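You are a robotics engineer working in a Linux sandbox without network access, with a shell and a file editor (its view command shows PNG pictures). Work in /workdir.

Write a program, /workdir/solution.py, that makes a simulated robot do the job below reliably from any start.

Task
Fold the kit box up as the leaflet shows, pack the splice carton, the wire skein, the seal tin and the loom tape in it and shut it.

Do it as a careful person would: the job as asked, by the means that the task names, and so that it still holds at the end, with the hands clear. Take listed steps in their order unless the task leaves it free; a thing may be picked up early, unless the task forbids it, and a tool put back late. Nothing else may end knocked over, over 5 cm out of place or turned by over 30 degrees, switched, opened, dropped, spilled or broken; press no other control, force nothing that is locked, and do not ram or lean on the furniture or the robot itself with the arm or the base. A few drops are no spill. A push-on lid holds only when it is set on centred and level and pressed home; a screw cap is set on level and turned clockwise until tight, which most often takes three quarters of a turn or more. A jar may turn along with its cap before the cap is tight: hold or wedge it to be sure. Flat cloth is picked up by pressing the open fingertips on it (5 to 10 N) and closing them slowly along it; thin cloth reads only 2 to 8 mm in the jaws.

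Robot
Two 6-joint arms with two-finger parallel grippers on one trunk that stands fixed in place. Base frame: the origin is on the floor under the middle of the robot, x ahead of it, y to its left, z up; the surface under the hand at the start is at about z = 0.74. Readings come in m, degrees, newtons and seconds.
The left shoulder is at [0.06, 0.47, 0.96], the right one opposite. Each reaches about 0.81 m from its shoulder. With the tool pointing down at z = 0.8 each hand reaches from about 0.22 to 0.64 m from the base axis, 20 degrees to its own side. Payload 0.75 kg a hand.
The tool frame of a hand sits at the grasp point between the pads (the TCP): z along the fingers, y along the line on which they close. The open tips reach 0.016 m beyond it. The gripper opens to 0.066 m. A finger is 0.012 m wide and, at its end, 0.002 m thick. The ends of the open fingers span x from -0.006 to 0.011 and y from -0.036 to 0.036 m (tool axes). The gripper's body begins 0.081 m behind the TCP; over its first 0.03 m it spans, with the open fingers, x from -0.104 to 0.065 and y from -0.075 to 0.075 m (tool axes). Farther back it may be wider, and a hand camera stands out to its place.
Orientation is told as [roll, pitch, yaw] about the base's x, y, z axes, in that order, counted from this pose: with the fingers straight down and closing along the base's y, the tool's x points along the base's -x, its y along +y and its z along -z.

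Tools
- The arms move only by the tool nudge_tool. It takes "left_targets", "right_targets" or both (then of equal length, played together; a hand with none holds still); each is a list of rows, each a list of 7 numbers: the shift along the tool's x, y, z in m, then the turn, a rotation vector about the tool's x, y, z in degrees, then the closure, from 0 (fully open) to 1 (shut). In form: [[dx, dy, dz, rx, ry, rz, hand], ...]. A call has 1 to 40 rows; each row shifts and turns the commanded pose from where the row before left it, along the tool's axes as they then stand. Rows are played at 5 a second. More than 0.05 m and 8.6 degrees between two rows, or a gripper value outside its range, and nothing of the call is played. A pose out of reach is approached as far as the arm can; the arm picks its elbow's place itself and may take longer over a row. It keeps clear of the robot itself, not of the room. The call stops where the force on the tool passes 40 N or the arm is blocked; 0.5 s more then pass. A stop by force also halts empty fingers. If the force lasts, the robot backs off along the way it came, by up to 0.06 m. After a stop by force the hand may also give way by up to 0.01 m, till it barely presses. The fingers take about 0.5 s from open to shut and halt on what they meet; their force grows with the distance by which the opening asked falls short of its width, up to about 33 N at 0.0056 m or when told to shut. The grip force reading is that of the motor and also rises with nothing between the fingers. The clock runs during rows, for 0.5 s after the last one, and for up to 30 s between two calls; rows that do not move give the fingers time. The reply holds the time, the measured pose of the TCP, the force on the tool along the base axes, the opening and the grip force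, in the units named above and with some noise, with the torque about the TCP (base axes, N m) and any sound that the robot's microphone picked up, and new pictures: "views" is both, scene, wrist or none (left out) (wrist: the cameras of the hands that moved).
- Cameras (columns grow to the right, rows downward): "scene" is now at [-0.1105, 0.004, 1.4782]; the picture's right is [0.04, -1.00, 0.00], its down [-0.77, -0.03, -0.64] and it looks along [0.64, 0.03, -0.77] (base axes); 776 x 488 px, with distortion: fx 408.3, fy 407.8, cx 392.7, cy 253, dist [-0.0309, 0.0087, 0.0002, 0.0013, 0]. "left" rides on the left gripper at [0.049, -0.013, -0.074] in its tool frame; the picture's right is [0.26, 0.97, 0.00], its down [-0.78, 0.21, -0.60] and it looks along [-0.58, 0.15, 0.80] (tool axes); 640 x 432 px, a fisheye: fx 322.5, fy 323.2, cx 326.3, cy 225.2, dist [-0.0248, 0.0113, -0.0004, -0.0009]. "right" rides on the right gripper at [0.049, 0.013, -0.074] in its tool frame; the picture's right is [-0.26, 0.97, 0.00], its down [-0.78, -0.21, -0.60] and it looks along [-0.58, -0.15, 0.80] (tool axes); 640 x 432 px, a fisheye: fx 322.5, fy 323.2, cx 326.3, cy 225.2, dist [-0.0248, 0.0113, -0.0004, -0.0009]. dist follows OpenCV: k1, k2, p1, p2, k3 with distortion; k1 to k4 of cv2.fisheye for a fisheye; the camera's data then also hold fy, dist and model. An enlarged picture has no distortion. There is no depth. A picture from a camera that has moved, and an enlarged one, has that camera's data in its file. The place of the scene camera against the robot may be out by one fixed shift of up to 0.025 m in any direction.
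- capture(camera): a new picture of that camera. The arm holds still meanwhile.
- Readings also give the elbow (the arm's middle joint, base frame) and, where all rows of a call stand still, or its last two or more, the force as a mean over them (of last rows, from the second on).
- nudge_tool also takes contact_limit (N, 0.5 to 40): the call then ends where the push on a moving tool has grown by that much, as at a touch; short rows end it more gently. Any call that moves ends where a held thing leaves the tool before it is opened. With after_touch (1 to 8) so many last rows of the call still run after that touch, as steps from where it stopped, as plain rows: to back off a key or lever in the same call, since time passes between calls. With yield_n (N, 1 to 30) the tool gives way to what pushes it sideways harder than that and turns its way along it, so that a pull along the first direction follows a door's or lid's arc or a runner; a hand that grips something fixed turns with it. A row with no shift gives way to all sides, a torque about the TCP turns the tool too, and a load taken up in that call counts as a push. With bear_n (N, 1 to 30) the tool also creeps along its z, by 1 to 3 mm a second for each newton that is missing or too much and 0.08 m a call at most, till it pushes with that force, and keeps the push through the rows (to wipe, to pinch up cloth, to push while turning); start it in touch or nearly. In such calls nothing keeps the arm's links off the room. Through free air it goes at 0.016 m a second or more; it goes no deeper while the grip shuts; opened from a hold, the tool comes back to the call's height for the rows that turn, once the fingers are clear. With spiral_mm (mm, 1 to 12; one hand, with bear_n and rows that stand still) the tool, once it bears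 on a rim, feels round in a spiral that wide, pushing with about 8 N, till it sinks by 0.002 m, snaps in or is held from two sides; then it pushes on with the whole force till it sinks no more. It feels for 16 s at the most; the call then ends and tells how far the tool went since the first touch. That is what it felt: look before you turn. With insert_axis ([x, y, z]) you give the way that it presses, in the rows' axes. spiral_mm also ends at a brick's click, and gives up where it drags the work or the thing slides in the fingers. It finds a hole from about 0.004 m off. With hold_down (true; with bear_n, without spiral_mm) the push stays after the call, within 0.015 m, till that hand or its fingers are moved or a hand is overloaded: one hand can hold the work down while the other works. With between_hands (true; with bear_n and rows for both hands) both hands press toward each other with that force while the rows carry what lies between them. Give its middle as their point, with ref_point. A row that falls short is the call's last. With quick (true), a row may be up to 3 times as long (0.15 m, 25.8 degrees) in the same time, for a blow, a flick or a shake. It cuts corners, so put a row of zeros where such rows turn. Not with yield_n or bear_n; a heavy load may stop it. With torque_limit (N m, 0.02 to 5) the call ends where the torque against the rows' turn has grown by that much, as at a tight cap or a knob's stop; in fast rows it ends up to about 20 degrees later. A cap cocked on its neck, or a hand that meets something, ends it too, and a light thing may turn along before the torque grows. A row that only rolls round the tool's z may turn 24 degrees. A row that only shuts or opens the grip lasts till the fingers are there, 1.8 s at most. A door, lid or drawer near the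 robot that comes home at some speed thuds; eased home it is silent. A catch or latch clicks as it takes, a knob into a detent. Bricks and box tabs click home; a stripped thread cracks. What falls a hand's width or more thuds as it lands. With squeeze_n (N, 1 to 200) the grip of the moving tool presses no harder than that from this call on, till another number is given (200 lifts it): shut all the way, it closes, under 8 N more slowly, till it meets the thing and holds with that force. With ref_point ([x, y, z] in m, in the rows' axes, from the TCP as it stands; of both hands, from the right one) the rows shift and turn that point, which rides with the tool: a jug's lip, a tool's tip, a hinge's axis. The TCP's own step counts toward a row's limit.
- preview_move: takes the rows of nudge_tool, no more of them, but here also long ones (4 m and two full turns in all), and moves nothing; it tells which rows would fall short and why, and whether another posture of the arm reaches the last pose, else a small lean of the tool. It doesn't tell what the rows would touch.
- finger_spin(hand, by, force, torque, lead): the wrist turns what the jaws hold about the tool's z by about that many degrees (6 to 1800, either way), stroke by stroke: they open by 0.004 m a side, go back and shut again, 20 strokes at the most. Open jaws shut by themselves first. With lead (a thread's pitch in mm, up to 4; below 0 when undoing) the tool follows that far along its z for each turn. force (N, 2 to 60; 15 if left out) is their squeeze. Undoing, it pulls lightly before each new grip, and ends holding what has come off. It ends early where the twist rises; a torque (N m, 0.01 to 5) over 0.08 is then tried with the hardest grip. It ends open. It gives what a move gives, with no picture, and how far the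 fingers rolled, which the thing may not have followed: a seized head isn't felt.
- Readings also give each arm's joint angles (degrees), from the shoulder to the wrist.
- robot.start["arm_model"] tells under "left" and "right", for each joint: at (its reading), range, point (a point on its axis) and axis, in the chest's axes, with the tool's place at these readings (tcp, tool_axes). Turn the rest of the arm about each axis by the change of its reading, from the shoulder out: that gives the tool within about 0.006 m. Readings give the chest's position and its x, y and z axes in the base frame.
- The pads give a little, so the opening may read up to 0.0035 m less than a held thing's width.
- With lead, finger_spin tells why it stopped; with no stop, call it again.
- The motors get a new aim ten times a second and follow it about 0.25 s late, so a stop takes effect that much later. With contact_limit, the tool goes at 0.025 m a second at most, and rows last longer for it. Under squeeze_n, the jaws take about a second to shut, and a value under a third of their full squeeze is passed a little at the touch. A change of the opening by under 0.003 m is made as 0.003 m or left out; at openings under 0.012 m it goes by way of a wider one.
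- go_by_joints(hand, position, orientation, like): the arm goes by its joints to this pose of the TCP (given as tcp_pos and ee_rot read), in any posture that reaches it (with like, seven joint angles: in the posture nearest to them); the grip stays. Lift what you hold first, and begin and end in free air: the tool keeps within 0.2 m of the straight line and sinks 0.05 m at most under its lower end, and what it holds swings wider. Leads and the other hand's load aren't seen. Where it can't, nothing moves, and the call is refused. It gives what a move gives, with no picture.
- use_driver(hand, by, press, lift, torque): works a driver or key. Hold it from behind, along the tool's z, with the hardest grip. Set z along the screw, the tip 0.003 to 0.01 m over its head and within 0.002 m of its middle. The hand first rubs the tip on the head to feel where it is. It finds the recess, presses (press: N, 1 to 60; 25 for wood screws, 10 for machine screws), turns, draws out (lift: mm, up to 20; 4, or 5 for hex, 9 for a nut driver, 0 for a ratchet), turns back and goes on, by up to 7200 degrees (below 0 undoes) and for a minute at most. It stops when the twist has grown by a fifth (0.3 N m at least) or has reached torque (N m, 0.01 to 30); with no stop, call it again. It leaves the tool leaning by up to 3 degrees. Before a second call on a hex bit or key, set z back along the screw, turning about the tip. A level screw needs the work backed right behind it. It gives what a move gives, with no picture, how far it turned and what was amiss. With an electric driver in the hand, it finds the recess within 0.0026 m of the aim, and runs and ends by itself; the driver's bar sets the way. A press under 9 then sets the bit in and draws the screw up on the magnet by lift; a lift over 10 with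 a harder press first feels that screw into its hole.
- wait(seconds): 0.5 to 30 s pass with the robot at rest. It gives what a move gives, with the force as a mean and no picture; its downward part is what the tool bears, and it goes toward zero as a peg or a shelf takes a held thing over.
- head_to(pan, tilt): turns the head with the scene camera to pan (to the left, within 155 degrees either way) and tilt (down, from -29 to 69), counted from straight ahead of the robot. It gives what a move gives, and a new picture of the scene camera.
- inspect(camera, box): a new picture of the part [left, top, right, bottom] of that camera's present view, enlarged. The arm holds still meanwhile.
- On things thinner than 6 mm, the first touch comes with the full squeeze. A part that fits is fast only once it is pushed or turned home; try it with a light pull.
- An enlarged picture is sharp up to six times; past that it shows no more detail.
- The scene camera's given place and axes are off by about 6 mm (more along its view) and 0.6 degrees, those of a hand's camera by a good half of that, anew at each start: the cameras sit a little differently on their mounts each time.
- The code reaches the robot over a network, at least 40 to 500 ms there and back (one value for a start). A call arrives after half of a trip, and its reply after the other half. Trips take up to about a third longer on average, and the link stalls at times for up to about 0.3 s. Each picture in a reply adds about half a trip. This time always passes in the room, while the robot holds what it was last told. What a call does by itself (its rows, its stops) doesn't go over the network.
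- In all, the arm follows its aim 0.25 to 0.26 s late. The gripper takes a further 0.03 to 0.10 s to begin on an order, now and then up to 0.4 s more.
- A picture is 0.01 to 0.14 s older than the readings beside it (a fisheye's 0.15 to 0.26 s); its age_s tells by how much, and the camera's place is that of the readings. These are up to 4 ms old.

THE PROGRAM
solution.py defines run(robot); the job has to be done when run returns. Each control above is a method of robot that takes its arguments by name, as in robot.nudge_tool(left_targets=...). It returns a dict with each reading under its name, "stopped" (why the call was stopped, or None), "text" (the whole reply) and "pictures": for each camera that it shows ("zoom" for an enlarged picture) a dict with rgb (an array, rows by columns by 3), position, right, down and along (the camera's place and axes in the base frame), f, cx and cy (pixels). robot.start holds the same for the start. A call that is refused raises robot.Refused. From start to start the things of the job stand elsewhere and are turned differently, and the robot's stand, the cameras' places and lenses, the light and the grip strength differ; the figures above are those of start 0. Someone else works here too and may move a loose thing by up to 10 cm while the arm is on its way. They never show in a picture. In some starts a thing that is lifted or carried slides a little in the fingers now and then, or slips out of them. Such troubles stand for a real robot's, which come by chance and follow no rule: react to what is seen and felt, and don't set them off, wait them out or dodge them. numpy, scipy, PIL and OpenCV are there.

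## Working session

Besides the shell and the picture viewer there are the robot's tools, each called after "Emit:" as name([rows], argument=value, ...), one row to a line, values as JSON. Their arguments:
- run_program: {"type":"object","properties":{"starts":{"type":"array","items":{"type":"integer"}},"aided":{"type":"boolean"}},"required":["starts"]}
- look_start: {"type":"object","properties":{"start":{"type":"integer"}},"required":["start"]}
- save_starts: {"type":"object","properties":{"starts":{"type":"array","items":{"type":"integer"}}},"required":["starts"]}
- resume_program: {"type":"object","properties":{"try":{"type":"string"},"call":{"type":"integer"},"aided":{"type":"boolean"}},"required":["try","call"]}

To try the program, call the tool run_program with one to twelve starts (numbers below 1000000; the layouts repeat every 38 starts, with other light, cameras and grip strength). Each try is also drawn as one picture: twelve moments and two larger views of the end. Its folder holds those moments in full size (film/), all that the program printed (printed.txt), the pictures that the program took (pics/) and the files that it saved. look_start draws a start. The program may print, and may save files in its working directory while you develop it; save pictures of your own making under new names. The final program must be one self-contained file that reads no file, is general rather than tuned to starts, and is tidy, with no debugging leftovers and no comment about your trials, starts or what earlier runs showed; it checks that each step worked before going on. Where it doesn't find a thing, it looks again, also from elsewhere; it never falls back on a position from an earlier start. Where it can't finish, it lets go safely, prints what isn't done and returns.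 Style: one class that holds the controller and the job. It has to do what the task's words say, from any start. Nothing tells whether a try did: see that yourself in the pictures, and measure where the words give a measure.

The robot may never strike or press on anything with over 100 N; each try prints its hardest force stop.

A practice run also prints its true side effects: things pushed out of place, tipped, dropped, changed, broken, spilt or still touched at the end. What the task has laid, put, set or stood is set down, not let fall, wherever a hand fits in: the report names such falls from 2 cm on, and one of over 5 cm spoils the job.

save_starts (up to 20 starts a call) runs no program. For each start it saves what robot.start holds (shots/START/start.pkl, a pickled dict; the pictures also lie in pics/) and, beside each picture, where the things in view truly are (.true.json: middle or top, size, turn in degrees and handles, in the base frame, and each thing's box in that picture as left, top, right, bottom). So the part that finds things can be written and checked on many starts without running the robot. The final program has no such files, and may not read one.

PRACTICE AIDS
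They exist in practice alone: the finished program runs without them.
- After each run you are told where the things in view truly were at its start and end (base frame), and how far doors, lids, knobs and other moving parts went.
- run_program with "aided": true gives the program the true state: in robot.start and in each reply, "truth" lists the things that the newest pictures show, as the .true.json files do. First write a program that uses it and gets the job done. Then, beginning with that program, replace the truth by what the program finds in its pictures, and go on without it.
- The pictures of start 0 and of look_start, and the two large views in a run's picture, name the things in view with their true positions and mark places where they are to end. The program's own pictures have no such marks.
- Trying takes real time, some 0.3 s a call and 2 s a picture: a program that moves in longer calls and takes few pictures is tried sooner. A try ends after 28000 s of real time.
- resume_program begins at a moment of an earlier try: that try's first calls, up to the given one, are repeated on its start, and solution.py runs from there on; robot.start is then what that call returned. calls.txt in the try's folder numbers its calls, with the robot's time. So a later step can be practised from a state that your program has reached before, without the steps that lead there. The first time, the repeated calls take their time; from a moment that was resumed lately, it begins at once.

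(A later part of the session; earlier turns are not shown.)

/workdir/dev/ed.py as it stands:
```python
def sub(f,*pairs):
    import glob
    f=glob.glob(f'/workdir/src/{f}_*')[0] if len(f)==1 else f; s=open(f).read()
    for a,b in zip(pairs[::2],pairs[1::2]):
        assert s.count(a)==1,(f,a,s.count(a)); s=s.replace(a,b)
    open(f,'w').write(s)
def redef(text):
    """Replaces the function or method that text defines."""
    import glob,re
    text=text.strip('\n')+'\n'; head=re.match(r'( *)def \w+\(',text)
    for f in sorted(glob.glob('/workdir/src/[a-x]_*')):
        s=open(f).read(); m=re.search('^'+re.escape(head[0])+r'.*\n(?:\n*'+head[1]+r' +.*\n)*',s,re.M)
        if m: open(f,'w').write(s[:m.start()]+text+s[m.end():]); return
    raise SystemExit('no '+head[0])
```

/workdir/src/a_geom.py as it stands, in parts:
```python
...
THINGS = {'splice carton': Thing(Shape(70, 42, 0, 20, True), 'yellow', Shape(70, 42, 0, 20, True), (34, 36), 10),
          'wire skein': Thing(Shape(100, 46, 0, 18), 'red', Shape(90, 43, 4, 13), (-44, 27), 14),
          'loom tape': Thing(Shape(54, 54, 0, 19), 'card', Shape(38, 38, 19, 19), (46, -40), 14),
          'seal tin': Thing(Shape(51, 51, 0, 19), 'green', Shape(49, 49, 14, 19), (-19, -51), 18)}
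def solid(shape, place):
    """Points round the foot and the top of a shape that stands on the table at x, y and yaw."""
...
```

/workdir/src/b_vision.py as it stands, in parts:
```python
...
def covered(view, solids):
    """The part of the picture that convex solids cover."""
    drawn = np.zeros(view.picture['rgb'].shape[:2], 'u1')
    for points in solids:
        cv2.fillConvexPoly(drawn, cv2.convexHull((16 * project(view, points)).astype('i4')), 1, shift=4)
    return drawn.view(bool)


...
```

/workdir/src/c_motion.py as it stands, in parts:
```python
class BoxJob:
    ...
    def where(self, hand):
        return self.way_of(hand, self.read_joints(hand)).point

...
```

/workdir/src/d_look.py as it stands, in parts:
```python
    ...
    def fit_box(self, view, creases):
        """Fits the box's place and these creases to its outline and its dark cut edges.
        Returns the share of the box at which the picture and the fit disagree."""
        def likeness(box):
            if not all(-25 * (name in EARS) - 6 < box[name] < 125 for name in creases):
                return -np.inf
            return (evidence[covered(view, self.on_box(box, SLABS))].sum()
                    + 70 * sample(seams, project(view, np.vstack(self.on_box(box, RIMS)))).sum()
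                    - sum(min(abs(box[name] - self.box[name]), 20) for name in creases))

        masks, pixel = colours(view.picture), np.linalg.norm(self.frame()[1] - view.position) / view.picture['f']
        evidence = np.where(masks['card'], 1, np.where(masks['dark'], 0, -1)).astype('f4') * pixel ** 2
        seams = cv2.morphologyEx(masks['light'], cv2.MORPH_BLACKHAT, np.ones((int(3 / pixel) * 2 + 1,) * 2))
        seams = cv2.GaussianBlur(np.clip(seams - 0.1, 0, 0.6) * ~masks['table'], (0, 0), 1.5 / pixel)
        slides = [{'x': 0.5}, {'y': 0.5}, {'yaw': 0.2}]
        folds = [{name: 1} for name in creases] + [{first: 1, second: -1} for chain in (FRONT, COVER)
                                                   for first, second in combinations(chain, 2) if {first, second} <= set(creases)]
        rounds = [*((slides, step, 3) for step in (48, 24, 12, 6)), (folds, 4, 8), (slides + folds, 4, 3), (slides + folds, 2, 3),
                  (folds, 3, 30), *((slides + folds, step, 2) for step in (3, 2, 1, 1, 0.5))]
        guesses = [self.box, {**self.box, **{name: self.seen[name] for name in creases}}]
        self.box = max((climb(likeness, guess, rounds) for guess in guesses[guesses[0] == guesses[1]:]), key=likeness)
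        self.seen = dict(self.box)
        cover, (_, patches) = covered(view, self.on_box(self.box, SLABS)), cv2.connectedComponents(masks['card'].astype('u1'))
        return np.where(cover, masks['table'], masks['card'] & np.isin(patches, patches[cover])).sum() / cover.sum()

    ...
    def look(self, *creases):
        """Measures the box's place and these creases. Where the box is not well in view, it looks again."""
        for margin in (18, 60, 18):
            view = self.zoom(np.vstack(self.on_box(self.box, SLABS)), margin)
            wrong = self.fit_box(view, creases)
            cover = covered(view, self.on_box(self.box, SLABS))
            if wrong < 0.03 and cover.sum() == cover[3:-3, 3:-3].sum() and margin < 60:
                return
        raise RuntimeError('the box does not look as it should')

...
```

Emit:
run_program(starts=[44,38,40,42,60,63], aided=true)

```text
start 44: the program ran to its end; ended at 834 s after 423 calls; force stops 0; side effects: none; picture: runs/104_start44/film.png
truly, at the start (base frame, m): kit box middle [0.506, 0.01, 0.741], turned -12.0 degrees; splice carton middle [0.519, -0.403, 0.75], turned -83.0 degrees; kit box inside top [0.507, 0.011, 0.743], turned -12.0 degrees; wire skein middle [0.414, 0.435, 0.749], turned 155.0 degrees; seal tin middle [0.506, -0.29, 0.749], turned 58.0 degrees; loom tape middle [0.426, -0.368, 0.749], turned -85.0 degrees; kit box left side middle [0.394, 0.034, 0.741], turned to 0.0 degrees (shut 90.0, open 0.0); kit box left back ear middle [0.42, 0.152, 0.741], turned to 0.0 degrees (shut 90.0, open 0.0); kit box left front ear middle [0.367, -0.085, 0.741], turned to -0.0 degrees (shut 90.0, open 0.0); kit box back wall middle [0.532, 0.128, 0.741], turned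 to -0.0 degrees (shut 90.0, open 0.0); kit box front wall middle [0.481, -0.108, 0.741], turned to -0.0 degrees (shut 90.0, open 0.0); kit box left lid wing middle [0.455, 0.266, 0.741], turned to 0.0 degrees (shut 90.0, open 0.0); kit box wall top middle [0.475, -0.135, 0.741], turned to -0.0 degrees (shut 90.0, open 0.0); kit box inner wall middle [0.469, -0.161, 0.741], turned to 0.0 degrees (shut 90.0, open 0.0); kit box lid middle [0.557, 0.24, 0.741], turned to 0.0 degrees (shut 90.0, open 0.0); kit box right side middle [0.619, -0.015, 0.741], turned to 0.0 degrees (shut 90.0, open 0.0)
truly, at the end (base frame, m): kit box middle [0.425, -0.028, 0.741], turned 1.0 degrees; kit box inside top [0.425, -0.026, 0.743], turned 1.0 degrees; wire skein middle [0.376, -0.003, 0.752], turned 92.0 degrees; kit box wall top middle [0.427, -0.122, 0.79], turned to 86.5 degrees (shut 90.0, open 0.0); kit box front wall middle [0.427, -0.125, 0.766], turned to 89.4 degrees (shut 90.0, open 0.0); kit box inner wall middle [0.427, -0.118, 0.766], turned to 92.6 degrees (shut 90.0, open 0.0); kit box left front ear middle [0.364, -0.123, 0.766], turned to 89.6 degrees (shut 90.0, open 0.0); kit box lid flap middle [0.427, -0.113, 0.763], turned to 85.2 degrees (shut 90.0, open 0.0); kit box back wall middle [0.423, 0.07, 0.766], turned to 87.5 degrees (shut 90.0, open 0.0); kit box left back ear middle [0.358, 0.064, 0.766], turned to 89.6 degrees (shut 90.0, open 0.0); kit box lid middle [0.425, -0.021, 0.786], turned to 94.5 degrees (shut 90.0, open 0.0)
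truly, parts that move: kit box left side turns from 90 (shut) to 0 (open) degrees: 0 at the start, 0 to 138.6 on the way, 89.1 at the end; kit box left back ear turns from 90 (shut) to 0 (open) degrees: 0 at the start, -9 to 160.8 on the way, 89.6 at the end; kit box left front ear turns from 90 (shut) to 0 (open) degrees: -0 at the start, -9.8 to 155.5 on the way, 89.6 at the end; kit box back wall turns from 90 (shut) to 0 (open) degrees: -0 at the start, -0 to 90.6 on the way, 87.5 at the end; kit box front wall turns from 90 (shut) to 0 (open) degrees: -0 at the start, -0 to 93.3 on the way, 89.4 at the end; kit box left lid wing turns from 90 (shut) to 0 (open) degrees: 0 at the start, 0 to 172 on the way, 96.4 at the end; kit box wall top turns from 90 (shut) to 0 (open) degrees: -0 at the start, -0.2 to 92.8 on the way, 86.5 at the end; kit box inner wall turns from 90 (shut) to 0 (open) degrees: 0 at the start, 0 to 111.4 on the way, 92.6 at the end
The box is folded, packed and shut.

start 38: the program ran to its end; ended at 765 s after 398 calls; force stops 0; side effects: none; picture: runs/104_start38/film.png
truly, at the start (base frame, m): kit box middle [0.473, -0.009, 0.741], turned 15.0 degrees; splice carton middle [0.561, -0.303, 0.75], turned 34.0 degrees; kit box inside top [0.472, -0.008, 0.743], turned 15.0 degrees; wire skein middle [0.337, 0.521, 0.749], turned -33.0 degrees; seal tin middle [0.519, -0.402, 0.749], turned 112.0 degrees; loom tape middle [0.301, -0.288, 0.749], turned 76.0 degrees; kit box left back ear middle [0.33, 0.076, 0.741], turned to 0.0 degrees (shut 90.0, open 0.0); kit box left lid wing middle [0.307, 0.193, 0.741], turned to 0.0 degrees (shut 90.0, open 0.0); kit box back wall middle [0.441, 0.107, 0.741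], turned to -0.0 degrees (shut 90.0, open 0.0); kit box lid middle [0.41, 0.218, 0.741], turned to 0.0 degrees (shut 90.0, open 0.0); kit box left side middle [0.361, -0.04, 0.741], turned to 0.0 degrees (shut 90.0, open 0.0); kit box lid flap middle [0.38, 0.325, 0.741], turned to 0.0 degrees (shut 90.0, open 0.0); kit box left front ear middle [0.394, -0.158, 0.741], turned to -0.0 degrees (shut 90.0, open 0.0); kit box right back ear middle [0.552, 0.137, 0.741], turned to 0.0 degrees (shut 90.0, open 0.0); kit box right lid wing middle [0.511, 0.25, 0.741], turned to 0.0 degrees (shut 90.0, open 0.0); kit box right side middle [0.584, 0.021, 0.741], turned to 0.0 degrees (shut 90.0, open 0.0)
truly, at the end (base frame, m): kit box middle [0.411, -0.046, 0.741], turned 26.0 degrees; splice carton middle [0.423, 0.006, 0.753], turned 116.0 degrees; kit box inside top [0.41, -0.045, 0.743], turned 26.0 degrees; wire skein middle [0.361, -0.034, 0.752], turned -64.0 degrees; seal tin middle [0.411, -0.096, 0.752], turned -140.0 degrees; loom tape middle [0.465, -0.056, 0.752], turned 150.0 degrees; kit box lid flap middle [0.294, 0.196, 0.912], turned to 52.5 degrees (shut 90.0, open 0.0); kit box right lid wing middle [0.403, 0.165, 0.846], turned to 96.7 degrees (shut 90.0, open 0.0); kit box lid middle [0.322, 0.137, 0.83], turned to 9.3 degrees (shut 90.0, open 0.0); kit box wall top middle [0.452, -0.13, 0.79], turned to 87.3 degrees (shut 90.0, open 0.0); kit box front wall middle [0.453, -0.133, 0.766], turned to 89.4 degrees (shut 90.0, open 0.0); kit box inner wall middle [0.45, -0.127, 0.766], turned to 91.8 degrees (shut 90.0, open 0.0); kit box left lid wing middle [0.25, 0.091, 0.846], turned to 94.9 degrees (shut 90.0, open 0.0); kit box left side middle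 [0.329, -0.086, 0.766], turned to 89.2 degrees (shut 90.0, open 0.0); kit box right back ear middle [0.428, 0.067, 0.766], turned to 86.5 degrees (shut 90.0, open 0.0); kit box back wall middle [0.36, 0.059, 0.755], turned to 33.4 degrees (shut 90.0, open 0.0)
truly, parts that move: kit box left back ear turns from 90 (shut) to 0 (open) degrees: 0 at the start, -25.1 to 160.9 on the way, 90.5 at the end; kit box left lid wing turns from 90 (shut) to 0 (open) degrees: 0 at the start, 0 to 170.1 on the way, 94.9 at the end; kit box back wall turns from 90 (shut) to 0 (open) degrees: -0 at the start, -0 to 34 on the way, 33.4 at the end; kit box lid turns from 90 (shut) to 0 (open) degrees: 0 at the start, -2.5 to 29.3 on the way, 9.3 at the end; kit box left side turns from 90 (shut) to 0 (open) degrees: 0 at the start, 0 to 145.2 on the way, 89.2 at the end; kit box lid flap turns from 90 (shut) to 0 (open) degrees: 0 at the start, -3.3 to 99.4 on the way, 52.5 at the end; kit box left front ear turns from 90 (shut) to 0 (open) degrees: -0 at the start, -25.9 to 156.6 on the way, 89.6 at the end; kit box right back ear turns from 90 (shut) to 0 (open) degrees: 0 at the start, -23.4 to 153 on the way, 86.5 at the end
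Trouble in packing the things: the box does not look as it should.
Trouble in packing the things: the box does not look as it should.
Trouble in packing the things: the box does not look as it should.
Trouble in packing the things: the box does not look as it should.
Not done: packing the things, shutting the box.

start 40: the program ran to its end; ended at 853 s after 418 calls; force stops 0; side effects: none; picture: runs/104_start40/film.png
truly, at the start (base frame, m): kit box middle [0.381, -0.006, 0.741], turned 19.0 degrees; splice carton middle [0.296, -0.304, 0.75], turned -36.0 degrees; kit box inside top [0.381, -0.004, 0.743], turned 19.0 degrees; wire skein middle [0.503, 0.327, 0.749], turned 22.0 degrees; seal tin middle [0.541, -0.256, 0.749], turned -36.0 degrees; loom tape middle [0.539, -0.38, 0.749], turned 110.0 degrees; kit box back wall middle [0.342, 0.108, 0.741], turned to -0.0 degrees (shut 90.0, open 0.0); kit box left back ear middle [0.233, 0.07, 0.741], turned to 0.0 degrees (shut 90.0, open 0.0); kit box right back ear middle [0.451, 0.145, 0.741], turned to 0.0 degrees (shut 90.0, open 0.0); kit box lid middle [0.304, 0.217, 0.741], turned to 0.0 degrees (shut 90.0, open 0.0); kit box left side middle [0.272, -0.044, 0.741], turned to 0.0 degrees (shut 90.0, open 0.0); kit box right side middle [0.491, 0.032, 0.741], turned to 0.0 degrees (shut 90.0, open 0.0); kit box left lid wing middle [0.203, 0.186, 0.741], turned to 0.0 degrees (shut 90.0, open 0.0); kit box right lid wing middle [0.403, 0.255, 0.741], turned to 0.0 degrees (shut 90.0, open 0.0); kit box inner wall middle [0.438, -0.172, 0.741], turned to 0.0 degrees (shut 90.0, open 0.0); kit box wall top middle [0.43, -0.146, 0.741], turned to 0.0 degrees (shut 90.0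, open 0.0)
truly, at the end (base frame, m): kit box middle [0.409, -0.028, 0.741], turned 0.0 degrees; kit box inside top [0.409, -0.027, 0.743], turned 0.0 degrees; wire skein middle [0.365, 0.004, 0.752], turned -91.0 degrees; kit box wall top middle [0.409, -0.122, 0.79], turned to 88.4 degrees (shut 90.0, open 0.0); kit box front wall middle [0.409, -0.125, 0.766], turned to 89.4 degrees (shut 90.0, open 0.0); kit box inner wall middle [0.409, -0.118, 0.766], turned to 90.8 degrees (shut 90.0, open 0.0); kit box left front ear middle [0.346, -0.122, 0.766], turned to 89.6 degrees (shut 90.0, open 0.0); kit box lid flap middle [0.409, -0.114, 0.763], turned to 85.9 degrees (shut 90.0, open 0.0); kit box back wall middle [0.409, 0.069, 0.766], turned to 88.1 degrees (shut 90.0, open 0.0); kit box left back ear middle [0.344, 0.065, 0.766], turned to 90.3 degrees (shut 90.0, open 0.0)
truly, parts that move: kit box back wall turns from 90 (shut) to 0 (open) degrees: -0 at the start, -0 to 90.6 on the way, 88.1 at the end; kit box left back ear turns from 90 (shut) to 0 (open) degrees: 0 at the start, -27.9 to 163.3 on the way, 90.3 at the end; kit box right back ear turns from 90 (shut) to 0 (open) degrees: 0 at the start, -23.7 to 153.1 on the way, 90.3 at the end; kit box lid turns from 90 (shut) to 0 (open) degrees: 0 at the start, -2.2 to 93.9 on the way, 93.9 at the end; kit box left side turns from 90 (shut) to 0 (open) degrees: 0 at the start, 0 to 146.5 on the way, 89.2 at the end; kit box right side turns from 90 (shut) to 0 (open) degrees: 0 at the start, 0 to 144.6 on the way, 89.5 at the end; kit box left lid wing turns from 90 (shut) to 0 (open) degrees: 0 at the start, 0 to 171 on the way, 95.6 at the end; kit box right lid wing turns from 90 (shut) to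 0 (open) degrees: 0 at the start, 0 to 171.8 on the way, 96 at the end
The box is folded, packed and shut.

start 42: the program ran to its end; ended at 899 s after 412 calls; force stops 1, the hardest at 52 N; side effects: none; picture: runs/104_start42/film.png
truly, at the start (base frame, m): kit box middle [0.394, -0.069, 0.741], turned -20.0 degrees; splice carton middle [0.328, -0.353, 0.75], turned 6.0 degrees; kit box inside top [0.395, -0.068, 0.743], turned -20.0 degrees; wire skein middle [0.417, 0.386, 0.749], turned -172.0 degrees; seal tin middle [0.539, -0.403, 0.749], turned -141.0 degrees; loom tape middle [0.325, -0.517, 0.749], turned -136.0 degrees; kit box left side middle [0.286, -0.029, 0.741], turned to 0.0 degrees (shut 90.0, open 0.0); kit box left back ear middle [0.328, 0.083, 0.741], turned to 0.0 degrees (shut 90.0, open 0.0); kit box back wall middle [0.436, 0.044, 0.741], turned to -0.0 degrees (shut 90.0, open 0.0); kit box left front ear middle [0.243, -0.144, 0.741], turned to -0.0 degrees (shut 90.0, open 0.0); kit box front wall middle [0.352, -0.183, 0.741], turned to -0.0 degrees (shut 90.0, open 0.0); kit box right side middle [0.503, -0.11, 0.741], turned to 0.0 degrees (shut 90.0, open 0.0); kit box right back ear middle [0.544, 0.003, 0.741], turned to 0.0 degrees (shut 90.0, open 0.0); kit box left lid wing middle [0.379, 0.192, 0.741], turned to 0.0 degrees (shut 90.0, open 0.0); kit box lid middle [0.477, 0.152, 0.741], turned to 0.0 degrees (shut 90.0, open 0.0); kit box wall top middle [0.343, -0.208, 0.741], turned to -0.0 degrees (shut 90.0, open 0.0)
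truly, at the end (base frame, m): kit box middle [0.405, -0.031, 0.741], turned -1.0 degrees; kit box inside top [0.405, -0.03, 0.743], turned -1.0 degrees; wire skein middle [0.364, -0.003, 0.752], turned 90.0 degrees; kit box wall top middle [0.404, -0.125, 0.79], turned to 88.0 degrees (shut 90.0, open 0.0); kit box front wall middle [0.404, -0.128, 0.766], turned to 89.4 degrees (shut 90.0, open 0.0); kit box inner wall middle [0.404, -0.121, 0.766], turned to 91.2 degrees (shut 90.0, open 0.0); kit box lid flap middle [0.404, -0.117, 0.763], turned to 87.2 degrees (shut 90.0, open 0.0); kit box left front ear middle [0.342, -0.124, 0.766], turned to 89.6 degrees (shut 90.0, open 0.0); kit box back wall middle [0.406, 0.066, 0.766], turned to 89.2 degrees (shut 90.0, open 0.0); kit box left back ear middle [0.342, 0.062, 0.766], turned to 91.0 degrees (shut 90.0, open 0.0); kit box lid middle [0.405, -0.026, 0.786], turned to 92.9 degrees (shut 90.0, open 0.0)
truly, parts that move: kit box left side turns from 90 (shut) to 0 (open) degrees: 0 at the start, 0 to 142.4 on the way, 89.2 at the end; kit box left back ear turns from 90 (shut) to 0 (open) degrees: 0 at the start, -17.4 to 159.9 on the way, 91 at the end; kit box back wall turns from 90 (shut) to 0 (open) degrees: -0 at the start, -0 to 90.6 on the way, 89.2 at the end; kit box left front ear turns from 90 (shut) to 0 (open) degrees: -0 at the start, -18.9 to 155.8 on the way, 89.6 at the end; kit box front wall turns from 90 (shut) to 0 (open) degrees: -0 at the start, -0 to 90.8 on the way, 89.4 at the end; kit box right side turns from 90 (shut) to 0 (open) degrees: 0 at the start, 0 to 157.8 on the way, 89.5 at the end; kit box right back ear turns from 90 (shut) to 0 (open) degrees: 0 at the start,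 -68.4 to 160 on the way, 91.7 at the end; kit box left lid wing turns from 90 (shut) to 0 (open) degrees: 0 at the start, 0 to 172 on the way, 96.8 at the end
Trouble in making room: a move was cut short (stopped in row 1 (right hand): the held thing left the tool; the commanded pose is now the measured one).
The box is folded, packed and shut.

start 60: the program ran to its end; ended at 905 s after 454 calls; force stops 0; side effects: none; picture: runs/104_start60/film.png
truly, at the start (base frame, m): kit box middle [0.358, -0.132, 0.741], turned -11.0 degrees; splice carton middle [0.291, -0.41, 0.75], turned 90.0 degrees; kit box inside top [0.359, -0.13, 0.743], turned -11.0 degrees; wire skein middle [0.645, 0.488, 0.749], turned -53.0 degrees; seal tin middle [0.454, -0.367, 0.749], turned -165.0 degrees; loom tape middle [0.553, -0.247, 0.749], turned 70.0 degrees; kit box inner wall middle [0.325, -0.304, 0.741], turned to 0.0 degrees (shut 90.0, open 0.0); kit box wall top middle [0.33, -0.277, 0.741], turned to -0.0 degrees (shut 90.0, open 0.0); kit box front wall middle [0.335, -0.251, 0.741], turned to -0.0 degrees (shut 90.0, open 0.0); kit box left back ear middle [0.268, 0.008, 0.741], turned to 0.0 degrees (shut 90.0, open 0.0); kit box right front ear middle [0.448, -0.274, 0.741], turned to -0.0 degrees (shut 90.0, open 0.0); kit box left lid wing middle [0.3, 0.123, 0.741], turned to 0.0 degrees (shut 90.0, open 0.0); kit box left front ear middle [0.221, -0.23, 0.741], turned to -0.0 degrees (shut 90.0, open 0.0); kit box back wall middle [0.381, -0.013, 0.741], turned to -0.0 degrees (shut 90.0, open 0.0); kit box lid middle [0.404, 0.1, 0.741], turned to 0.0 degrees (shut 90.0, open 0.0); kit box left side middle [0.245, -0.11, 0.741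], turned to 0.0 degrees (shut 90.0, open 0.0)
truly, at the end (base frame, m): kit box middle [0.402, -0.025, 0.741], turned 0.0 degrees; kit box inside top [0.402, -0.023, 0.743], turned 0.0 degrees; wire skein middle [0.357, 0.007, 0.752], turned -89.0 degrees; kit box wall top middle [0.402, -0.118, 0.79], turned to 87.8 degrees (shut 90.0, open 0.0); kit box front wall middle [0.402, -0.121, 0.766], turned to 89.4 degrees (shut 90.0, open 0.0); kit box inner wall middle [0.402, -0.114, 0.766], turned to 91.3 degrees (shut 90.0, open 0.0); kit box lid flap middle [0.402, -0.11, 0.764], turned to 86.9 degrees (shut 90.0, open 0.0); kit box left front ear middle [0.34, -0.118, 0.766], turned to 89.6 degrees (shut 90.0, open 0.0); kit box back wall middle [0.401, 0.073, 0.766], turned to 88.7 degrees (shut 90.0, open 0.0); kit box left back ear middle [0.336, 0.068, 0.766], turned to 91.1 degrees (shut 90.0, open 0.0)
truly, parts that move: kit box inner wall turns from 90 (shut) to 0 (open) degrees: 0 at the start, 0 to 108.9 on the way, 91.3 at the end; kit box wall top turns from 90 (shut) to 0 (open) degrees: -0 at the start, -0.2 to 97 on the way, 87.8 at the end; kit box front wall turns from 90 (shut) to 0 (open) degrees: -0 at the start, -0 to 93.5 on the way, 89.4 at the end; kit box left back ear turns from 90 (shut) to 0 (open) degrees: 0 at the start, -6.7 to 160.5 on the way, 91.1 at the end; kit box right front ear turns from 90 (shut) to 0 (open) degrees: -0 at the start, -40.6 to 160.9 on the way, 89.6 at the end; kit box left lid wing turns from 90 (shut) to 0 (open) degrees: 0 at the start, 0 to 172 on the way, 96.1 at the end; kit box left front ear turns from 90 (shut) to 0 (open) degrees: -0 at the start, -7.2 to 150.3 on the way, 89.6 at the end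; kit box back wall turns from 90 (shut) to 0 (open) degrees: -0 at the start, -0 to 90.6 on the way, 88.7 at the end
Trouble in raising the near side: the near side does not take its fold.
The box is folded, packed and shut.

start 63: the program ran to its end; ended at 832 s after 420 calls; force stops 0; side effects: none; picture: runs/104_start63/film.png
truly, at the start (base frame, m): kit box middle [0.434, -0.176, 0.741], turned -7.0 degrees; splice carton middle [0.633, -0.271, 0.75], turned 50.0 degrees; kit box inside top [0.435, -0.174, 0.743], turned -7.0 degrees; wire skein middle [0.552, 0.339, 0.749], turned -23.0 degrees; seal tin middle [0.588, -0.536, 0.749], turned -134.0 degrees; loom tape middle [0.555, -0.418, 0.749], turned 173.0 degrees; kit box left lid wing middle [0.358, 0.074, 0.741], turned to 0.0 degrees (shut 90.0, open 0.0); kit box left back ear middle [0.334, -0.043, 0.741], turned to 0.0 degrees (shut 90.0, open 0.0); kit box left front ear middle [0.305, -0.284, 0.741], turned to -0.0 degrees (shut 90.0, open 0.0); kit box lid middle [0.463, 0.058, 0.741], turned to 0.0 degrees (shut 90.0, open 0.0); kit box back wall middle [0.449, -0.056, 0.741], turned to -0.0 degrees (shut 90.0, open 0.0); kit box inner wall middle [0.413, -0.35, 0.741], turned to 0.0 degrees (shut 90.0, open 0.0); kit box wall top middle [0.416, -0.323, 0.741], turned to -0.0 degrees (shut 90.0, open 0.0); kit box front wall middle [0.42, -0.296, 0.741], turned to -0.0 degrees (shut 90.0, open 0.0); kit box left side middle [0.32, -0.162, 0.741], turned to 0.0 degrees (shut 90.0, open 0.0); kit box lid flap middle [0.476, 0.169, 0.741], turned to 0.0 degrees (shut 90.0, open 0.0)
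truly, at the end (base frame, m): kit box middle [0.4, -0.031, 0.741], turned -1.0 degrees; kit box inside top [0.4, -0.03, 0.743], turned -1.0 degrees; wire skein middle [0.36, 0.004, 0.752], turned -93.0 degrees; kit box wall top middle [0.398, -0.125, 0.79], turned to 87.3 degrees (shut 90.0, open 0.0); kit box front wall middle [0.398, -0.128, 0.766], turned to 89.4 degrees (shut 90.0, open 0.0); kit box inner wall middle [0.398, -0.121, 0.766], turned to 91.9 degrees (shut 90.0, open 0.0); kit box lid flap middle [0.399, -0.117, 0.763], turned to 85.5 degrees (shut 90.0, open 0.0); kit box left front ear middle [0.336, -0.124, 0.766], turned to 89.6 degrees (shut 90.0, open 0.0); kit box back wall middle [0.402, 0.066, 0.766], turned to 87.8 degrees (shut 90.0, open 0.0); kit box left back ear middle [0.337, 0.063, 0.766], turned to 89.8 degrees (shut 90.0, open 0.0); kit box lid middle [0.4, -0.025, 0.786], turned to 94.3 degrees (shut 90.0, open 0.0)
truly, parts that move: kit box left lid wing turns from 90 (shut) to 0 (open) degrees: 0 at the start, 0 to 172 on the way, 96.8 at the end; kit box left back ear turns from 90 (shut) to 0 (open) degrees: 0 at the start, -31.9 to 163.6 on the way, 89.8 at the end; kit box left front ear turns from 90 (shut) to 0 (open) degrees: -0 at the start, -32.5 to 152.8 on the way, 89.6 at the end; kit box lid turns from 90 (shut) to 0 (open) degrees: 0 at the start, -3 to 94.3 on the way, 94.3 at the end; kit box back wall turns from 90 (shut) to 0 (open) degrees: -0 at the start, -0 to 90.6 on the way, 87.8 at the end; kit box inner wall turns from 90 (shut) to 0 (open) degrees: 0 at the start, 0 to 111.1 on the way, 91.9 at the end; kit box wall top turns from 90 (shut) to 0 (open) degrees: -0 at the start, -0.1 to 97 on the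 way, 87.3 at the end; kit box front wall turns from 90 (shut) to 0 (open) degrees: -0 at the start, -0 to 91 on the way, 89.4 at the end
Trouble in turning the back ears in: the far back ear is caught.
The box is folded, packed and shut.
```

```bash
cd /workdir; python3 dev/sum.py 104 | cut -c1-260; grep -E "LOOK|THINGS|TROUB" runs/104_start38/trace.txt | tail -28 | cut -c1-150
```

```text
== 104_start38
  again: {'raise_lid': 2} slides 2 maxwrong 0.035
   379 TROUBLE the box does not look as it should
   385 TROUBLE the box does not look as it should
   391 TROUBLE the box does not look as it should
   397 TROUBLE the box does not look as it should
  reach:  heard: 226:click, click  unseen: 0
  packed: rton [35 41] kein [-41  33] tape [ 44 -32] tin [-21 -45] | last X=410(-1) Y=-48(-2) YA=26(-0) bW=22(-11) LI=24(+15) FL=40(-12)
== 104_start40
  again: {'scoop_ear far front ear': 2, 'raise_lid': 2} slides 1 maxwrong 0.016
  force: 246:press_:r36 1
  reach:  heard: 239:click, click  unseen: 0
  packed: rton [33 35] kein [-44  32] tape [ 44 -36] tin [-21 -52] | last X=408(-1) Y=-26(+2) YA=-0(-0) bW=98(+9) LI=91(-3) FL=44(-42)
== 104_start42
  again: {'scoop_ear far front ear': 2, 'raise_lid': 2} slides 2 maxwrong 0.018
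   23 TROUBLE a move was cut short (stopped in row 1 (right hand): the held thing left the tool; the commanded pose is now the measur
  force: 240:press_:r36 1
  reach:  heard: 233:click, click  unseen: 0
  packed: rton [35 35] kein [-42  29] tape [ 42 -35] tin [-23 -45] | last X=408(+3) Y=-30(+1) YA=-1(+0) bW=89(-0) LI=102(+10) FL=90(+3)
== 104_start44
  again: {'raise_lid': 2} slides 3 maxwrong 0.029
  force: 250:press_:r30 1
  reach:  heard: 243:click, click  unseen: 0
  packed: rton [36 37] kein [-43  29] tape [ 45 -38] tin [-22 -47] | last X=423(-2) Y=-25(+3) YA=1(-0) bW=88(+0) LI=103(+8) FL=31(-54)
== 104_start60
  again: {'scoop_ear near front ear': 6, 'raise_lid': 2} slides 2 maxwrong 0.013
   170 TROUBLE the near side does not take its fold
  force: 106:touch_:r28 116:touch_:r29 126:touch_:r32 281:press_:r32 341:bear:l29 5
  reach: 164:approac 165:lever_s 181:approac  heard: 274:click, click  unseen: 0
  packed: rton [35 36] kein [-44  31] tape [ 45 -36] tin [-20 -51] | last X=408(+6) Y=-22(+3) YA=-0(-0) bW=95(+6) LI=94(+2) FL=44(-43)
== 104_start63
  again: {'scoop_ear far front ear': 2, 'push_ear far back ear': 2, 'raise_lid': 2} slides 2 maxwrong 0.016
   155 TROUBLE the far back ear is caught
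  force: 248:press_:r28 317:bear:l28 2
  reach:  heard: 241:click, click  unseen: 0
  packed: rton [39 38] kein [-40  36] tape [ 46 -35] tin [-19 -48] | last X=403(+3) Y=-25(+7) YA=-1(+0) bW=92(+4) LI=92(-2) FL=55(-30)
319 LOOK 0.006 X=415(-2) Y=77(-1) YA=1(+1) bW=35(-2) LI=12(+5) FL=-5(-5) fWi=98 nWi=94
327 LOOK 0.008 X=414(-2) Y=73(-6) YA=-0(-0) bW=34(-2) LI=12(+2) FL=50(-2) fWi=99 nWi=94
333 THINGS rton [ 611.3 -406.5   15.1] tape [ 340.2 -395.5 -337.5]  tin [ 516.8 -402.3 -592.5] kein [613.6 434.4 134.8]
334 LOOK 0.013 X=399(-2) Y=-50(-1) YA=25(+0) bW=28(-6) LI=19(+10) FL=42(-11)
335 LOOK 0.012 X=399(-2) Y=-50(-1) YA=25(+0) bW=28(-6) LI=19(+10) FL=42(-11)
345 LOOK 0.012 X=399(-2) Y=-50(-1) YA=25(+0) bW=28(-6) LI=19(+10) FL=42(-11)
355 LOOK 0.012 X=399(-2) Y=-50(-1) YA=25(+0) bW=28(-6) LI=19(+10) FL=42(-11)
365 LOOK 0.013 X=410(-1) Y=-48(-2) YA=26(-0) bW=24(-9) LI=22(+13) FL=38(-14)
376 THINGS rton [423.3   4.1 116.3] kein [358.7 -36.2 115.4] tape [ 463.9  -57.4 -532.5]  tin [ 410.7  -97.4 -202.5]
377 LOOK 0.034 X=410(-1) Y=-48(-2) YA=26(+0) bW=25(-9) LI=22(+12) FL=38(-14)
378 LOOK 0.033 X=410(-1) Y=-48(-2) YA=26(+0) bW=24(-10) LI=22(+13) FL=39(-14)
379 LOOK 0.034 X=410(-1) Y=-48(-2) YA=26(-0) bW=24(-10) LI=22(+13) FL=39(-14)
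379 TROUBLE the box does not look as it should
382 THINGS rton [423.2   4.  116.4] kein [358.7 -36.3 115.3] tape [ 463.9  -57.4 -516.9]  tin [410.7 -97.4 787.5]
383 LOOK 0.035 X=410(-1) Y=-48(-2) YA=26(-0) bW=24(-10) LI=22(+13) FL=39(-14)
384 LOOK 0.033 X=410(-1) Y=-48(-2) YA=26(-0) bW=24(-10) LI=23(+14) FL=39(-14)
385 LOOK 0.034 X=410(-1) Y=-48(-2) YA=26(-0) bW=24(-10) LI=23(+14) FL=39(-14)
385 TROUBLE the box does not look as it should
388 THINGS rton [423.1   4.1 116.4] kein [358.7 -36.3 115.4] tape [463.9 -57.4 533. ]  tin [410.7 -97.4 532.5]
389 LOOK 0.034 X=410(-1) Y=-48(-2) YA=26(-0) bW=24(-10) LI=23(+14) FL=39(-14)
390 LOOK 0.033 X=410(-1) Y=-48(-2) YA=26(-0) bW=24(-10) LI=23(+14) FL=39(-14)
391 LOOK 0.035 X=410(-1) Y=-48(-2) YA=26(-0) bW=24(-10) LI=23(+14) FL=39(-14)
391 TROUBLE the box does not look as it should
394 THINGS rton [423.2   4.  116.4] kein [358.7 -36.3 115.3] tape [ 463.9  -57.4 -517.5]  tin [410.7 -97.5 877.5]
395 LOOK 0.034 X=410(-1) Y=-48(-2) YA=26(-0) bW=24(-10) LI=23(+14) FL=39(-14)
396 LOOK 0.033 X=410(-1) Y=-48(-2) YA=26(-0) bW=22(-11) LI=24(+15) FL=40(-12)
397 LOOK 0.034 X=410(-1) Y=-48(-2) YA=26(-0) bW=22(-11) LI=24(+15) FL=40(-12)
397 TROUBLE the box does not look as it should
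```

```bash
cd /workdir && cat dev/looks.py; python3 dev/looks.py 104_38/365,377
```

```text
exec(open('/workdir/dev/env.py').read())
exec([l for l in open('/workdir/src/z_dev.py') if l.startswith('def short')][0])
class R: start=pickle.load(open('/workdir/shots/23/start.pkl','rb'))
j=BoxJob(R)
def looks(pat):
    for p in sorted(glob.glob(f'/workdir/runs/{pat}/looks.pkl')):
        f=open(p,'rb')
        while f.peek(1):
            e=pickle.load(f); e['run']=p.split('/')[-2].replace('start',''); yield e
def view(e): return View({**e['view'][0],'rgb':cv2.imdecode(e['view'][0]['rgb'],1)},*e['view'][1:])
def refit(e,creases=None):
    j.mirror=e['mirror']; j.box=dict(e['before']); j.seen=j.seen if j.seen['x'] else dict(j.box); j.read_joints=lambda h:e['joints'][h]; v=view(e); t=time.time(); w=j.fit_box(v,creases or e['creases']); T={**e['shown'],**e['truth']}
    return v,f"{e['run']}/{e['n']} %.3f %.1fs "%(w,time.time()-t)+' '.join(f'{short(k)}={j.box[k]:.0f}'+(f"({j.box[k]-T[k]:+.0f}{'' if k in e['truth'] else '?'})" if k in T else '') for k in('x','y','yaw',*(creases or e['creases'])))
def draw(v,box):
    im=v.picture['rgb'].copy()
    for p in j.on_box(box,{k:p.outline for k,p in PANELS.items()}): cv2.polylines(im,[(project(v,p)*16).astype('i4')],True,(0,255,255),1,cv2.LINE_AA,4)
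    return im
def pad(im,h=440,w=776):
    k=min(h/im.shape[0],w/im.shape[1]); im=cv2.resize(im,None,fx=k,fy=k,interpolation=cv2.INTER_AREA)[:h,:w]; return np.pad(im,((0,h-im.shape[0]),(0,w-im.shape[1]),(0,0)))
if __name__=='__main__' and len(sys.argv)>1:
    import os; ims=[]
    for a in sys.argv[1:]:
        r,n=a.split('/'); r=r.replace('_','_start')
        for e in looks(r):
            if str(e['n']) in n.split(','):
                v,t=refit(e,eval(os.environ.get('CR','None'))); print(t); ims.append(pad(v.picture['rgb'] if os.environ.get('RAW') else draw(v,j.box)))
    show(ims,min(len(ims),2 if len(ims)<5 else 3),640 if len(ims)<5 else 500)
104_38/365 0.013 1.1s X=410(-1) Y=-48(-2) YA=26(-0) bW=24(-9) LI=22(+13) FL=38(-14)
104_38/377 0.034 0.9s X=410(-1) Y=-48(-2) YA=26(+0) bW=25(-9) LI=22(+12) FL=38(-14)
```

View /workdir/dev/m.png

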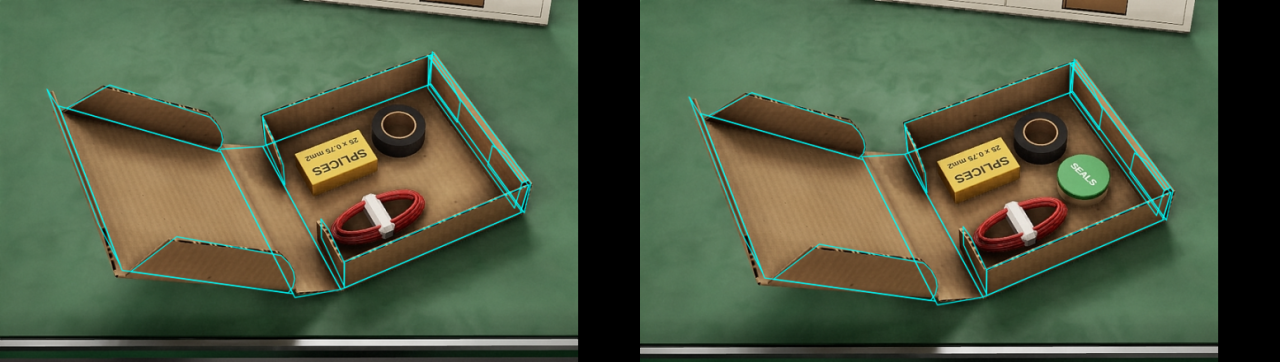

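```bash
cd /workdir && cat > /tmp/e.py <<'E'
import sys; sys.path.insert(0,'/workdir/dev')
from ed import *
sub('d',"""        return np.where(cover, masks['table'], masks['card'] & np.isin(patches, patches[cover])).sum() / cover.sum()""",
"""        things = covered(view, [solid(THINGS[name].body, place) for name, place in self.places.items()])
        return np.where(cover, masks['table'] & ~things, masks['card'] & np.isin(patches, patches[cover])).sum() / cover.sum()""",
"for margin in (18, 60, 18):","for margin, limit in ((18, 0.03), (60, 0), (18, 0.05)):",
"if wrong < 0.03 and cover.sum() == cover[3:-3, 3:-3].sum() and margin < 60:","if wrong < limit and cover.sum() == cover[3:-3, 3:-3].sum():")
E
python3 /tmp/e.py; cat dev/tr.sh; grep -n "stop" runs/104_start42/calls.txt | cut -c1-250 | head; grep -n '!!\[' runs/104_start42/trace.txt | cut -c1-330; W=150 dev/tr.sh 104_start60 96 190 a
```

```text
#!/bin/bash
# tr.sh run_start from to [all]
f=$(ls -d /workdir/runs/*start$1/trace.txt /workdir/runs/$1/trace.txt 2>/dev/null| tail -1)
if [ -z "$4" ]; then awk -v a=${2:-0} -v b=${3:-9999} '$1>=a && $1<=b && ($2 ~ /^[A-Z]/ || /!!/)' $f | cut -c1-${W:-170}; else awk -v a=$2 -v b=$3 '$1>=a && $1<=b' $f | cut -c1-${W:-170}; fi
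26:23   carry r 71,-335,31 e0,0,0 F1,0,0 g26.4 !!['stopped in row 1 (right hand): the held thing left the tool; the commanded pose is now the measured one'] | 
29:25   withdra r 72,-336,20 e0,0,0 F-2,0,0 g6.0 !!['stopped in row 2 (right hand): the force on the tool passed its limit at 52 N (the readings are from after the stop); the commanded pose is now the measured one'] | 
264:233   seat_ta r 2,-94,18 e2,-1,4 F1,2,19 g9.0 !!['heard: click, click'] | iW=100 wT=81
96   withdra l -14,25,101 e0,1,-1 F0,0,-3 g0.0 | 
96 STEP raising the near side t=191
97   park l 40,464,237 e-3,2,-4 F0,-1,-1 g0.0 | 
98 LOOK 0.008 X=384(+6) Y=-47(-1) YA=-1(-0) nS=0 nfE=-0(-0)
99   approac l 14,25,103 e-1,0,-2 F-2,4,0 g0.0 | 
100   approac l 14,26,15 e-1,1,0 F-3,2,2 g0.0 | 
101   hold l 15,25,5 e0,0,2 F0,-1,18 g0.0 | 
102 LOOK 0.003 X=385(+6) Y=-47(-2) YA=-1(-0) nS=-2(-2) nfE=0(+0)
102 DO scoop_ear near front ear
103   approac r -96,-129,91 e-1,0,0 F-1,-2,1 g65.8 | 
104   approac r -95,-127,21 e1,2,1 F0,0,2 g65.8 | 
105   touch_d r -94,-128,10 e2,2,3 F-3,-5,18 g66.0 | 
106   touch_d r -93,-128,10 e2,2,6 F-5,-9,26 g66.0 !!r 28N | 
107   slide_t r -112,-110,12 e-7,9,2 F-1,-1,-1 g65.8 | 
108   scoop_e r -116,-84,55 e-3,4,-3 F0,0,-2 g65.8 | 
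109   scoop_e r -111,-107,27 e2,1,0 F0,1,2 g65.8 | 
110   withdra r -111,-129,66 e2,-1,-2 F0,-1,-1 g65.8 | 
111   park r 39,-373,239 e-2,1,-4 F-2,-1,-1 g65.8 | 
112 LOOK 0.003 X=385(+6) Y=-47(-2) YA=-1(-0) nS=-2(-2) nfE=0(+0)
112 DO scoop_ear near front ear
113   approac r -94,-128,90 e1,1,-1 F-1,-1,1 g65.8 | 
114   approac r -93,-129,21 e2,1,0 F1,0,2 g65.8 | 
115   touch_d r -93,-128,10 e3,1,3 F-3,-5,17 g66.0 | 
116   touch_d r -93,-128,10 e3,1,6 F-6,-8,27 g66.0 !!r 29N | 
117   slide_t r -111,-112,12 e-7,7,2 F0,-1,0 g65.8 | 
118   scoop_e r -114,-86,56 e-3,4,-2 F0,1,-2 g65.8 | 
119   scoop_e r -108,-109,26 e3,0,-2 F0,1,1 g65.8 | 
120   withdra r -108,-132,65 e2,-2,-3 F0,0,-1 g65.8 | 
121   park r 37,-374,239 e-3,0,-4 F-1,0,-1 g65.8 | 
122 LOOK 0.003 X=385(+6) Y=-47(-2) YA=-1(-0) nS=-2(-2) nfE=0(+0)
122 DO scoop_ear near front ear
123   approac r -94,-130,90 e1,-1,-1 F-1,-2,1 g65.8 | 
124   approac r -93,-128,18 e2,2,-2 F0,1,2 g65.8 | 
125   touch_d r -93,-128,10 e3,2,3 F-3,-5,20 g66.0 | 
126   touch_d r -93,-127,10 e3,2,6 F-5,-8,30 g66.0 !!r 32N | 
127   slide_t r -111,-111,12 e-7,8,2 F0,-2,0 g65.8 | 
128   scoop_e r -113,-86,54 e-2,3,-4 F0,0,-2 g65.8 | 
129   scoop_e r -107,-108,27 e4,1,-1 F0,1,1 g65.8 | 
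130   withdra r -109,-129,66 e2,0,-2 F0,0,-2 g65.8 | 
131   park r 38,-374,240 e-3,-1,-4 F-2,0,0 g65.8 | 
132 LOOK 0.003 X=385(+6) Y=-47(-2) YA=-1(-0) nS=-1(-1) nfE=0(+0)
132 DO scoop_ear near front ear
133   approac r -93,-127,88 e2,2,-3 F-2,0,1 g65.8 | 
133 trim right [-0.   0.7 -0.2 -0.  -0.8 -0.1]
134   approac r -94,-130,22 e1,-1,1 F0,0,1 g65.8 | 
135   touch_d r -94,-130,10 e2,-1,3 F-3,-3,15 g66.0 | 
136   touch_d r -94,-130,10 e2,-1,6 F-6,-8,23 g66.0 | 
137   slide_t r -115,-117,10 e-10,4,0 F1,0,-1 g65.8 | 
138   scoop_e r -118,-91,57 e-3,3,0 F0,0,-2 g65.8 | 
139   scoop_e r -112,-116,29 e3,-2,1 F0,1,2 g65.8 | 
140   withdra r -114,-137,68 e1,-3,1 F1,0,-1 g65.8 | 
141   park r 37,-374,242 e-3,-1,-2 F-3,0,0 g65.8 | 
142 LOOK 0.003 X=385(+6) Y=-47(-1) YA=-1(-0) nS=-1(-1) nfE=0(+0)
142 DO scoop_ear near front ear
143   approac r -95,-130,92 e0,0,1 F-2,-2,2 g65.8 | 
144   approac r -93,-128,22 e2,1,2 F0,0,1 g65.8 | 
145   touch_d r -94,-128,10 e2,1,3 F-1,-2,12 g66.0 | 
146   touch_d r -93,-128,10 e2,1,6 F-4,-5,21 g66.0 | 
147   slide_t r -115,-114,11 e-10,5,1 F-1,0,-2 g65.8 | 
148   scoop_e r -119,-90,57 e-4,2,-1 F-1,0,-2 g65.8 | 
149   scoop_e r -112,-112,30 e2,0,2 F0,1,1 g65.8 | 
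150   withdra r -114,-134,69 e0,-2,1 F0,0,-3 g65.8 | 
151   park r 38,-376,242 e-2,-2,-1 F-2,-1,-1 g65.8 | 
152 LOOK 0.003 X=385(+6) Y=-47(-2) YA=-1(-0) nS=-1(-1) nfE=0(+0)
152 DO scoop_ear near front ear
153   approac r -93,-128,90 e2,1,-1 F-2,-2,1 g65.8 | 
153 trim right [-0.   0.5 -0.6 -0.3  0.3  0.3]
154   approac r -95,-129,22 e0,0,2 F0,0,1 g65.8 | 
155   touch_d r -96,-130,8 e-1,-1,1 F0,0,2 g65.8 | 
156   touch_d r -96,-129,7 e0,0,4 F-2,-1,11 g65.8 | 
157   slide_t r -116,-118,7 e-9,2,0 F0,-3,-2 g66.0 | 
158   scoop_e r -120,-92,56 e-4,4,1 F0,-1,-1 g65.8 | nfE=19
159   scoop_e r -115,-119,28 e2,-2,3 F1,0,2 g65.8 | 
160   withdra r -116,-139,67 e0,-3,2 F0,0,-2 g65.8 | 
161   park r 38,-376,243 e-2,-3,0 F-2,0,-1 g65.8 | 
162 LOOK 0.004 X=385(+6) Y=-47(-2) YA=-1(-0) nS=-0(-0) nfE=22(+3)
162 DO lever_side near side near front ear
163   approac r -117,-162,52 e1,1,1 F-2,-2,1 g39.8 | 
164   approac r -117,-154,27 e1,-1,6 F-1,0,2 g39.8 !!["right hand out of reach, approached as far as the arm can: row 2 (row 2: the arm would meet the
165   lever_s r -117,-109,27 e2,2,7 F0,-1,1 g14.0 !!["right hand out of reach, approached as far as the arm can: row 7 (row 7: the arm would meet the 
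166   lever_s r -87,-113,36 e6,-2,3 F-5,-4,-7 g2.0 | bW=2 nS=53 X=381 TI=2
167   lever_s r -105,-107,36 e3,4,6 F2,0,-2 g30.0 | nfE=37 bW=0 nS=26 Y=-44 YA=-1 TI=0
168   withdra r -97,-148,80 e1,5,8 F3,1,-2 g30.0 | nfE=23
169   park r 40,-369,248 e-2,4,5 F-3,0,-2 g30.0 | X=379
170 LOOK 0.004 X=386(+6) Y=-46(-2) YA=-2(-0) nS=26(+0) nfE=23(+0)
170 TROUBLE the near side does not take its fold
171 PIC | 
172   let_go l 15,23,6 e2,-1,4 F0,1,-1 g0.0 | 
173   withdra l 3,53,94 e-1,2,-2 F0,0,-3 g0.0 | 
174   park l 33,462,236 e-2,1,-5 F0,-1,-2 g0.0 | 
174 STEP raising the near side t=351
175 LOOK 0.009 X=386(+6) Y=-46(-2) YA=-2(-0) nS=26 nfE=23(+0)
176   approac l 15,26,104 e0,1,-1 F-3,3,0 g0.0 | 
177   approac l 17,24,18 e2,-1,3 F0,0,0 g0.0 | 
178   hold l 16,25,5 e1,0,2 F2,-3,16 g0.0 | 
179 LOOK 0.004 X=386(+6) Y=-46(-2) YA=-2(-0) nS=26(+0) nfE=23(+0)
179 DO push_over near side
180   approac r -117,-67,100 e2,4,8 F0,-3,2 g56.0 | 
180 trim right [ 0.2 -0.3 -1.4 -0.6  1.6  0.6]
181   approac r -118,-68,20 e1,3,8 F0,1,2 g56.0 !!["right hand out of reach, approached as far as the arm can: row 4 (row 4: the arm would meet the ro
182   push_ov r -101,-69,32 e-4,1,5 F-6,-2,-1 g56.8 | nS=45
183   push_ov r -93,-89,40 e-3,3,7 F-3,5,-4 g56.5 | nS=77
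184   push_ov r -83,-93,41 e0,3,8 F-6,0,0 g56.5 | nfE=6 nS=100
185   push_ov r -65,-95,36 e2,1,7 F-5,-1,2 g56.3 | nfE=-0 nS=123
186   push_ov r -52,-93,28 e-1,0,8 F-6,-4,10 g56.0 | nfE=-4 nS=138 nbE=-5
187   push_ov r -51,-95,29 e0,-2,1 F-3,5,-1 g56.5 | nfE=-7 nbE=-7
188   push_ov r -50,-98,31 e1,-3,2 F-3,5,1 g56.5 | 
190   push_ov r -88,-94,42 e2,2,8 F1,1,1 g56.0 | nfE=2 nS=94 nbE=-1
```

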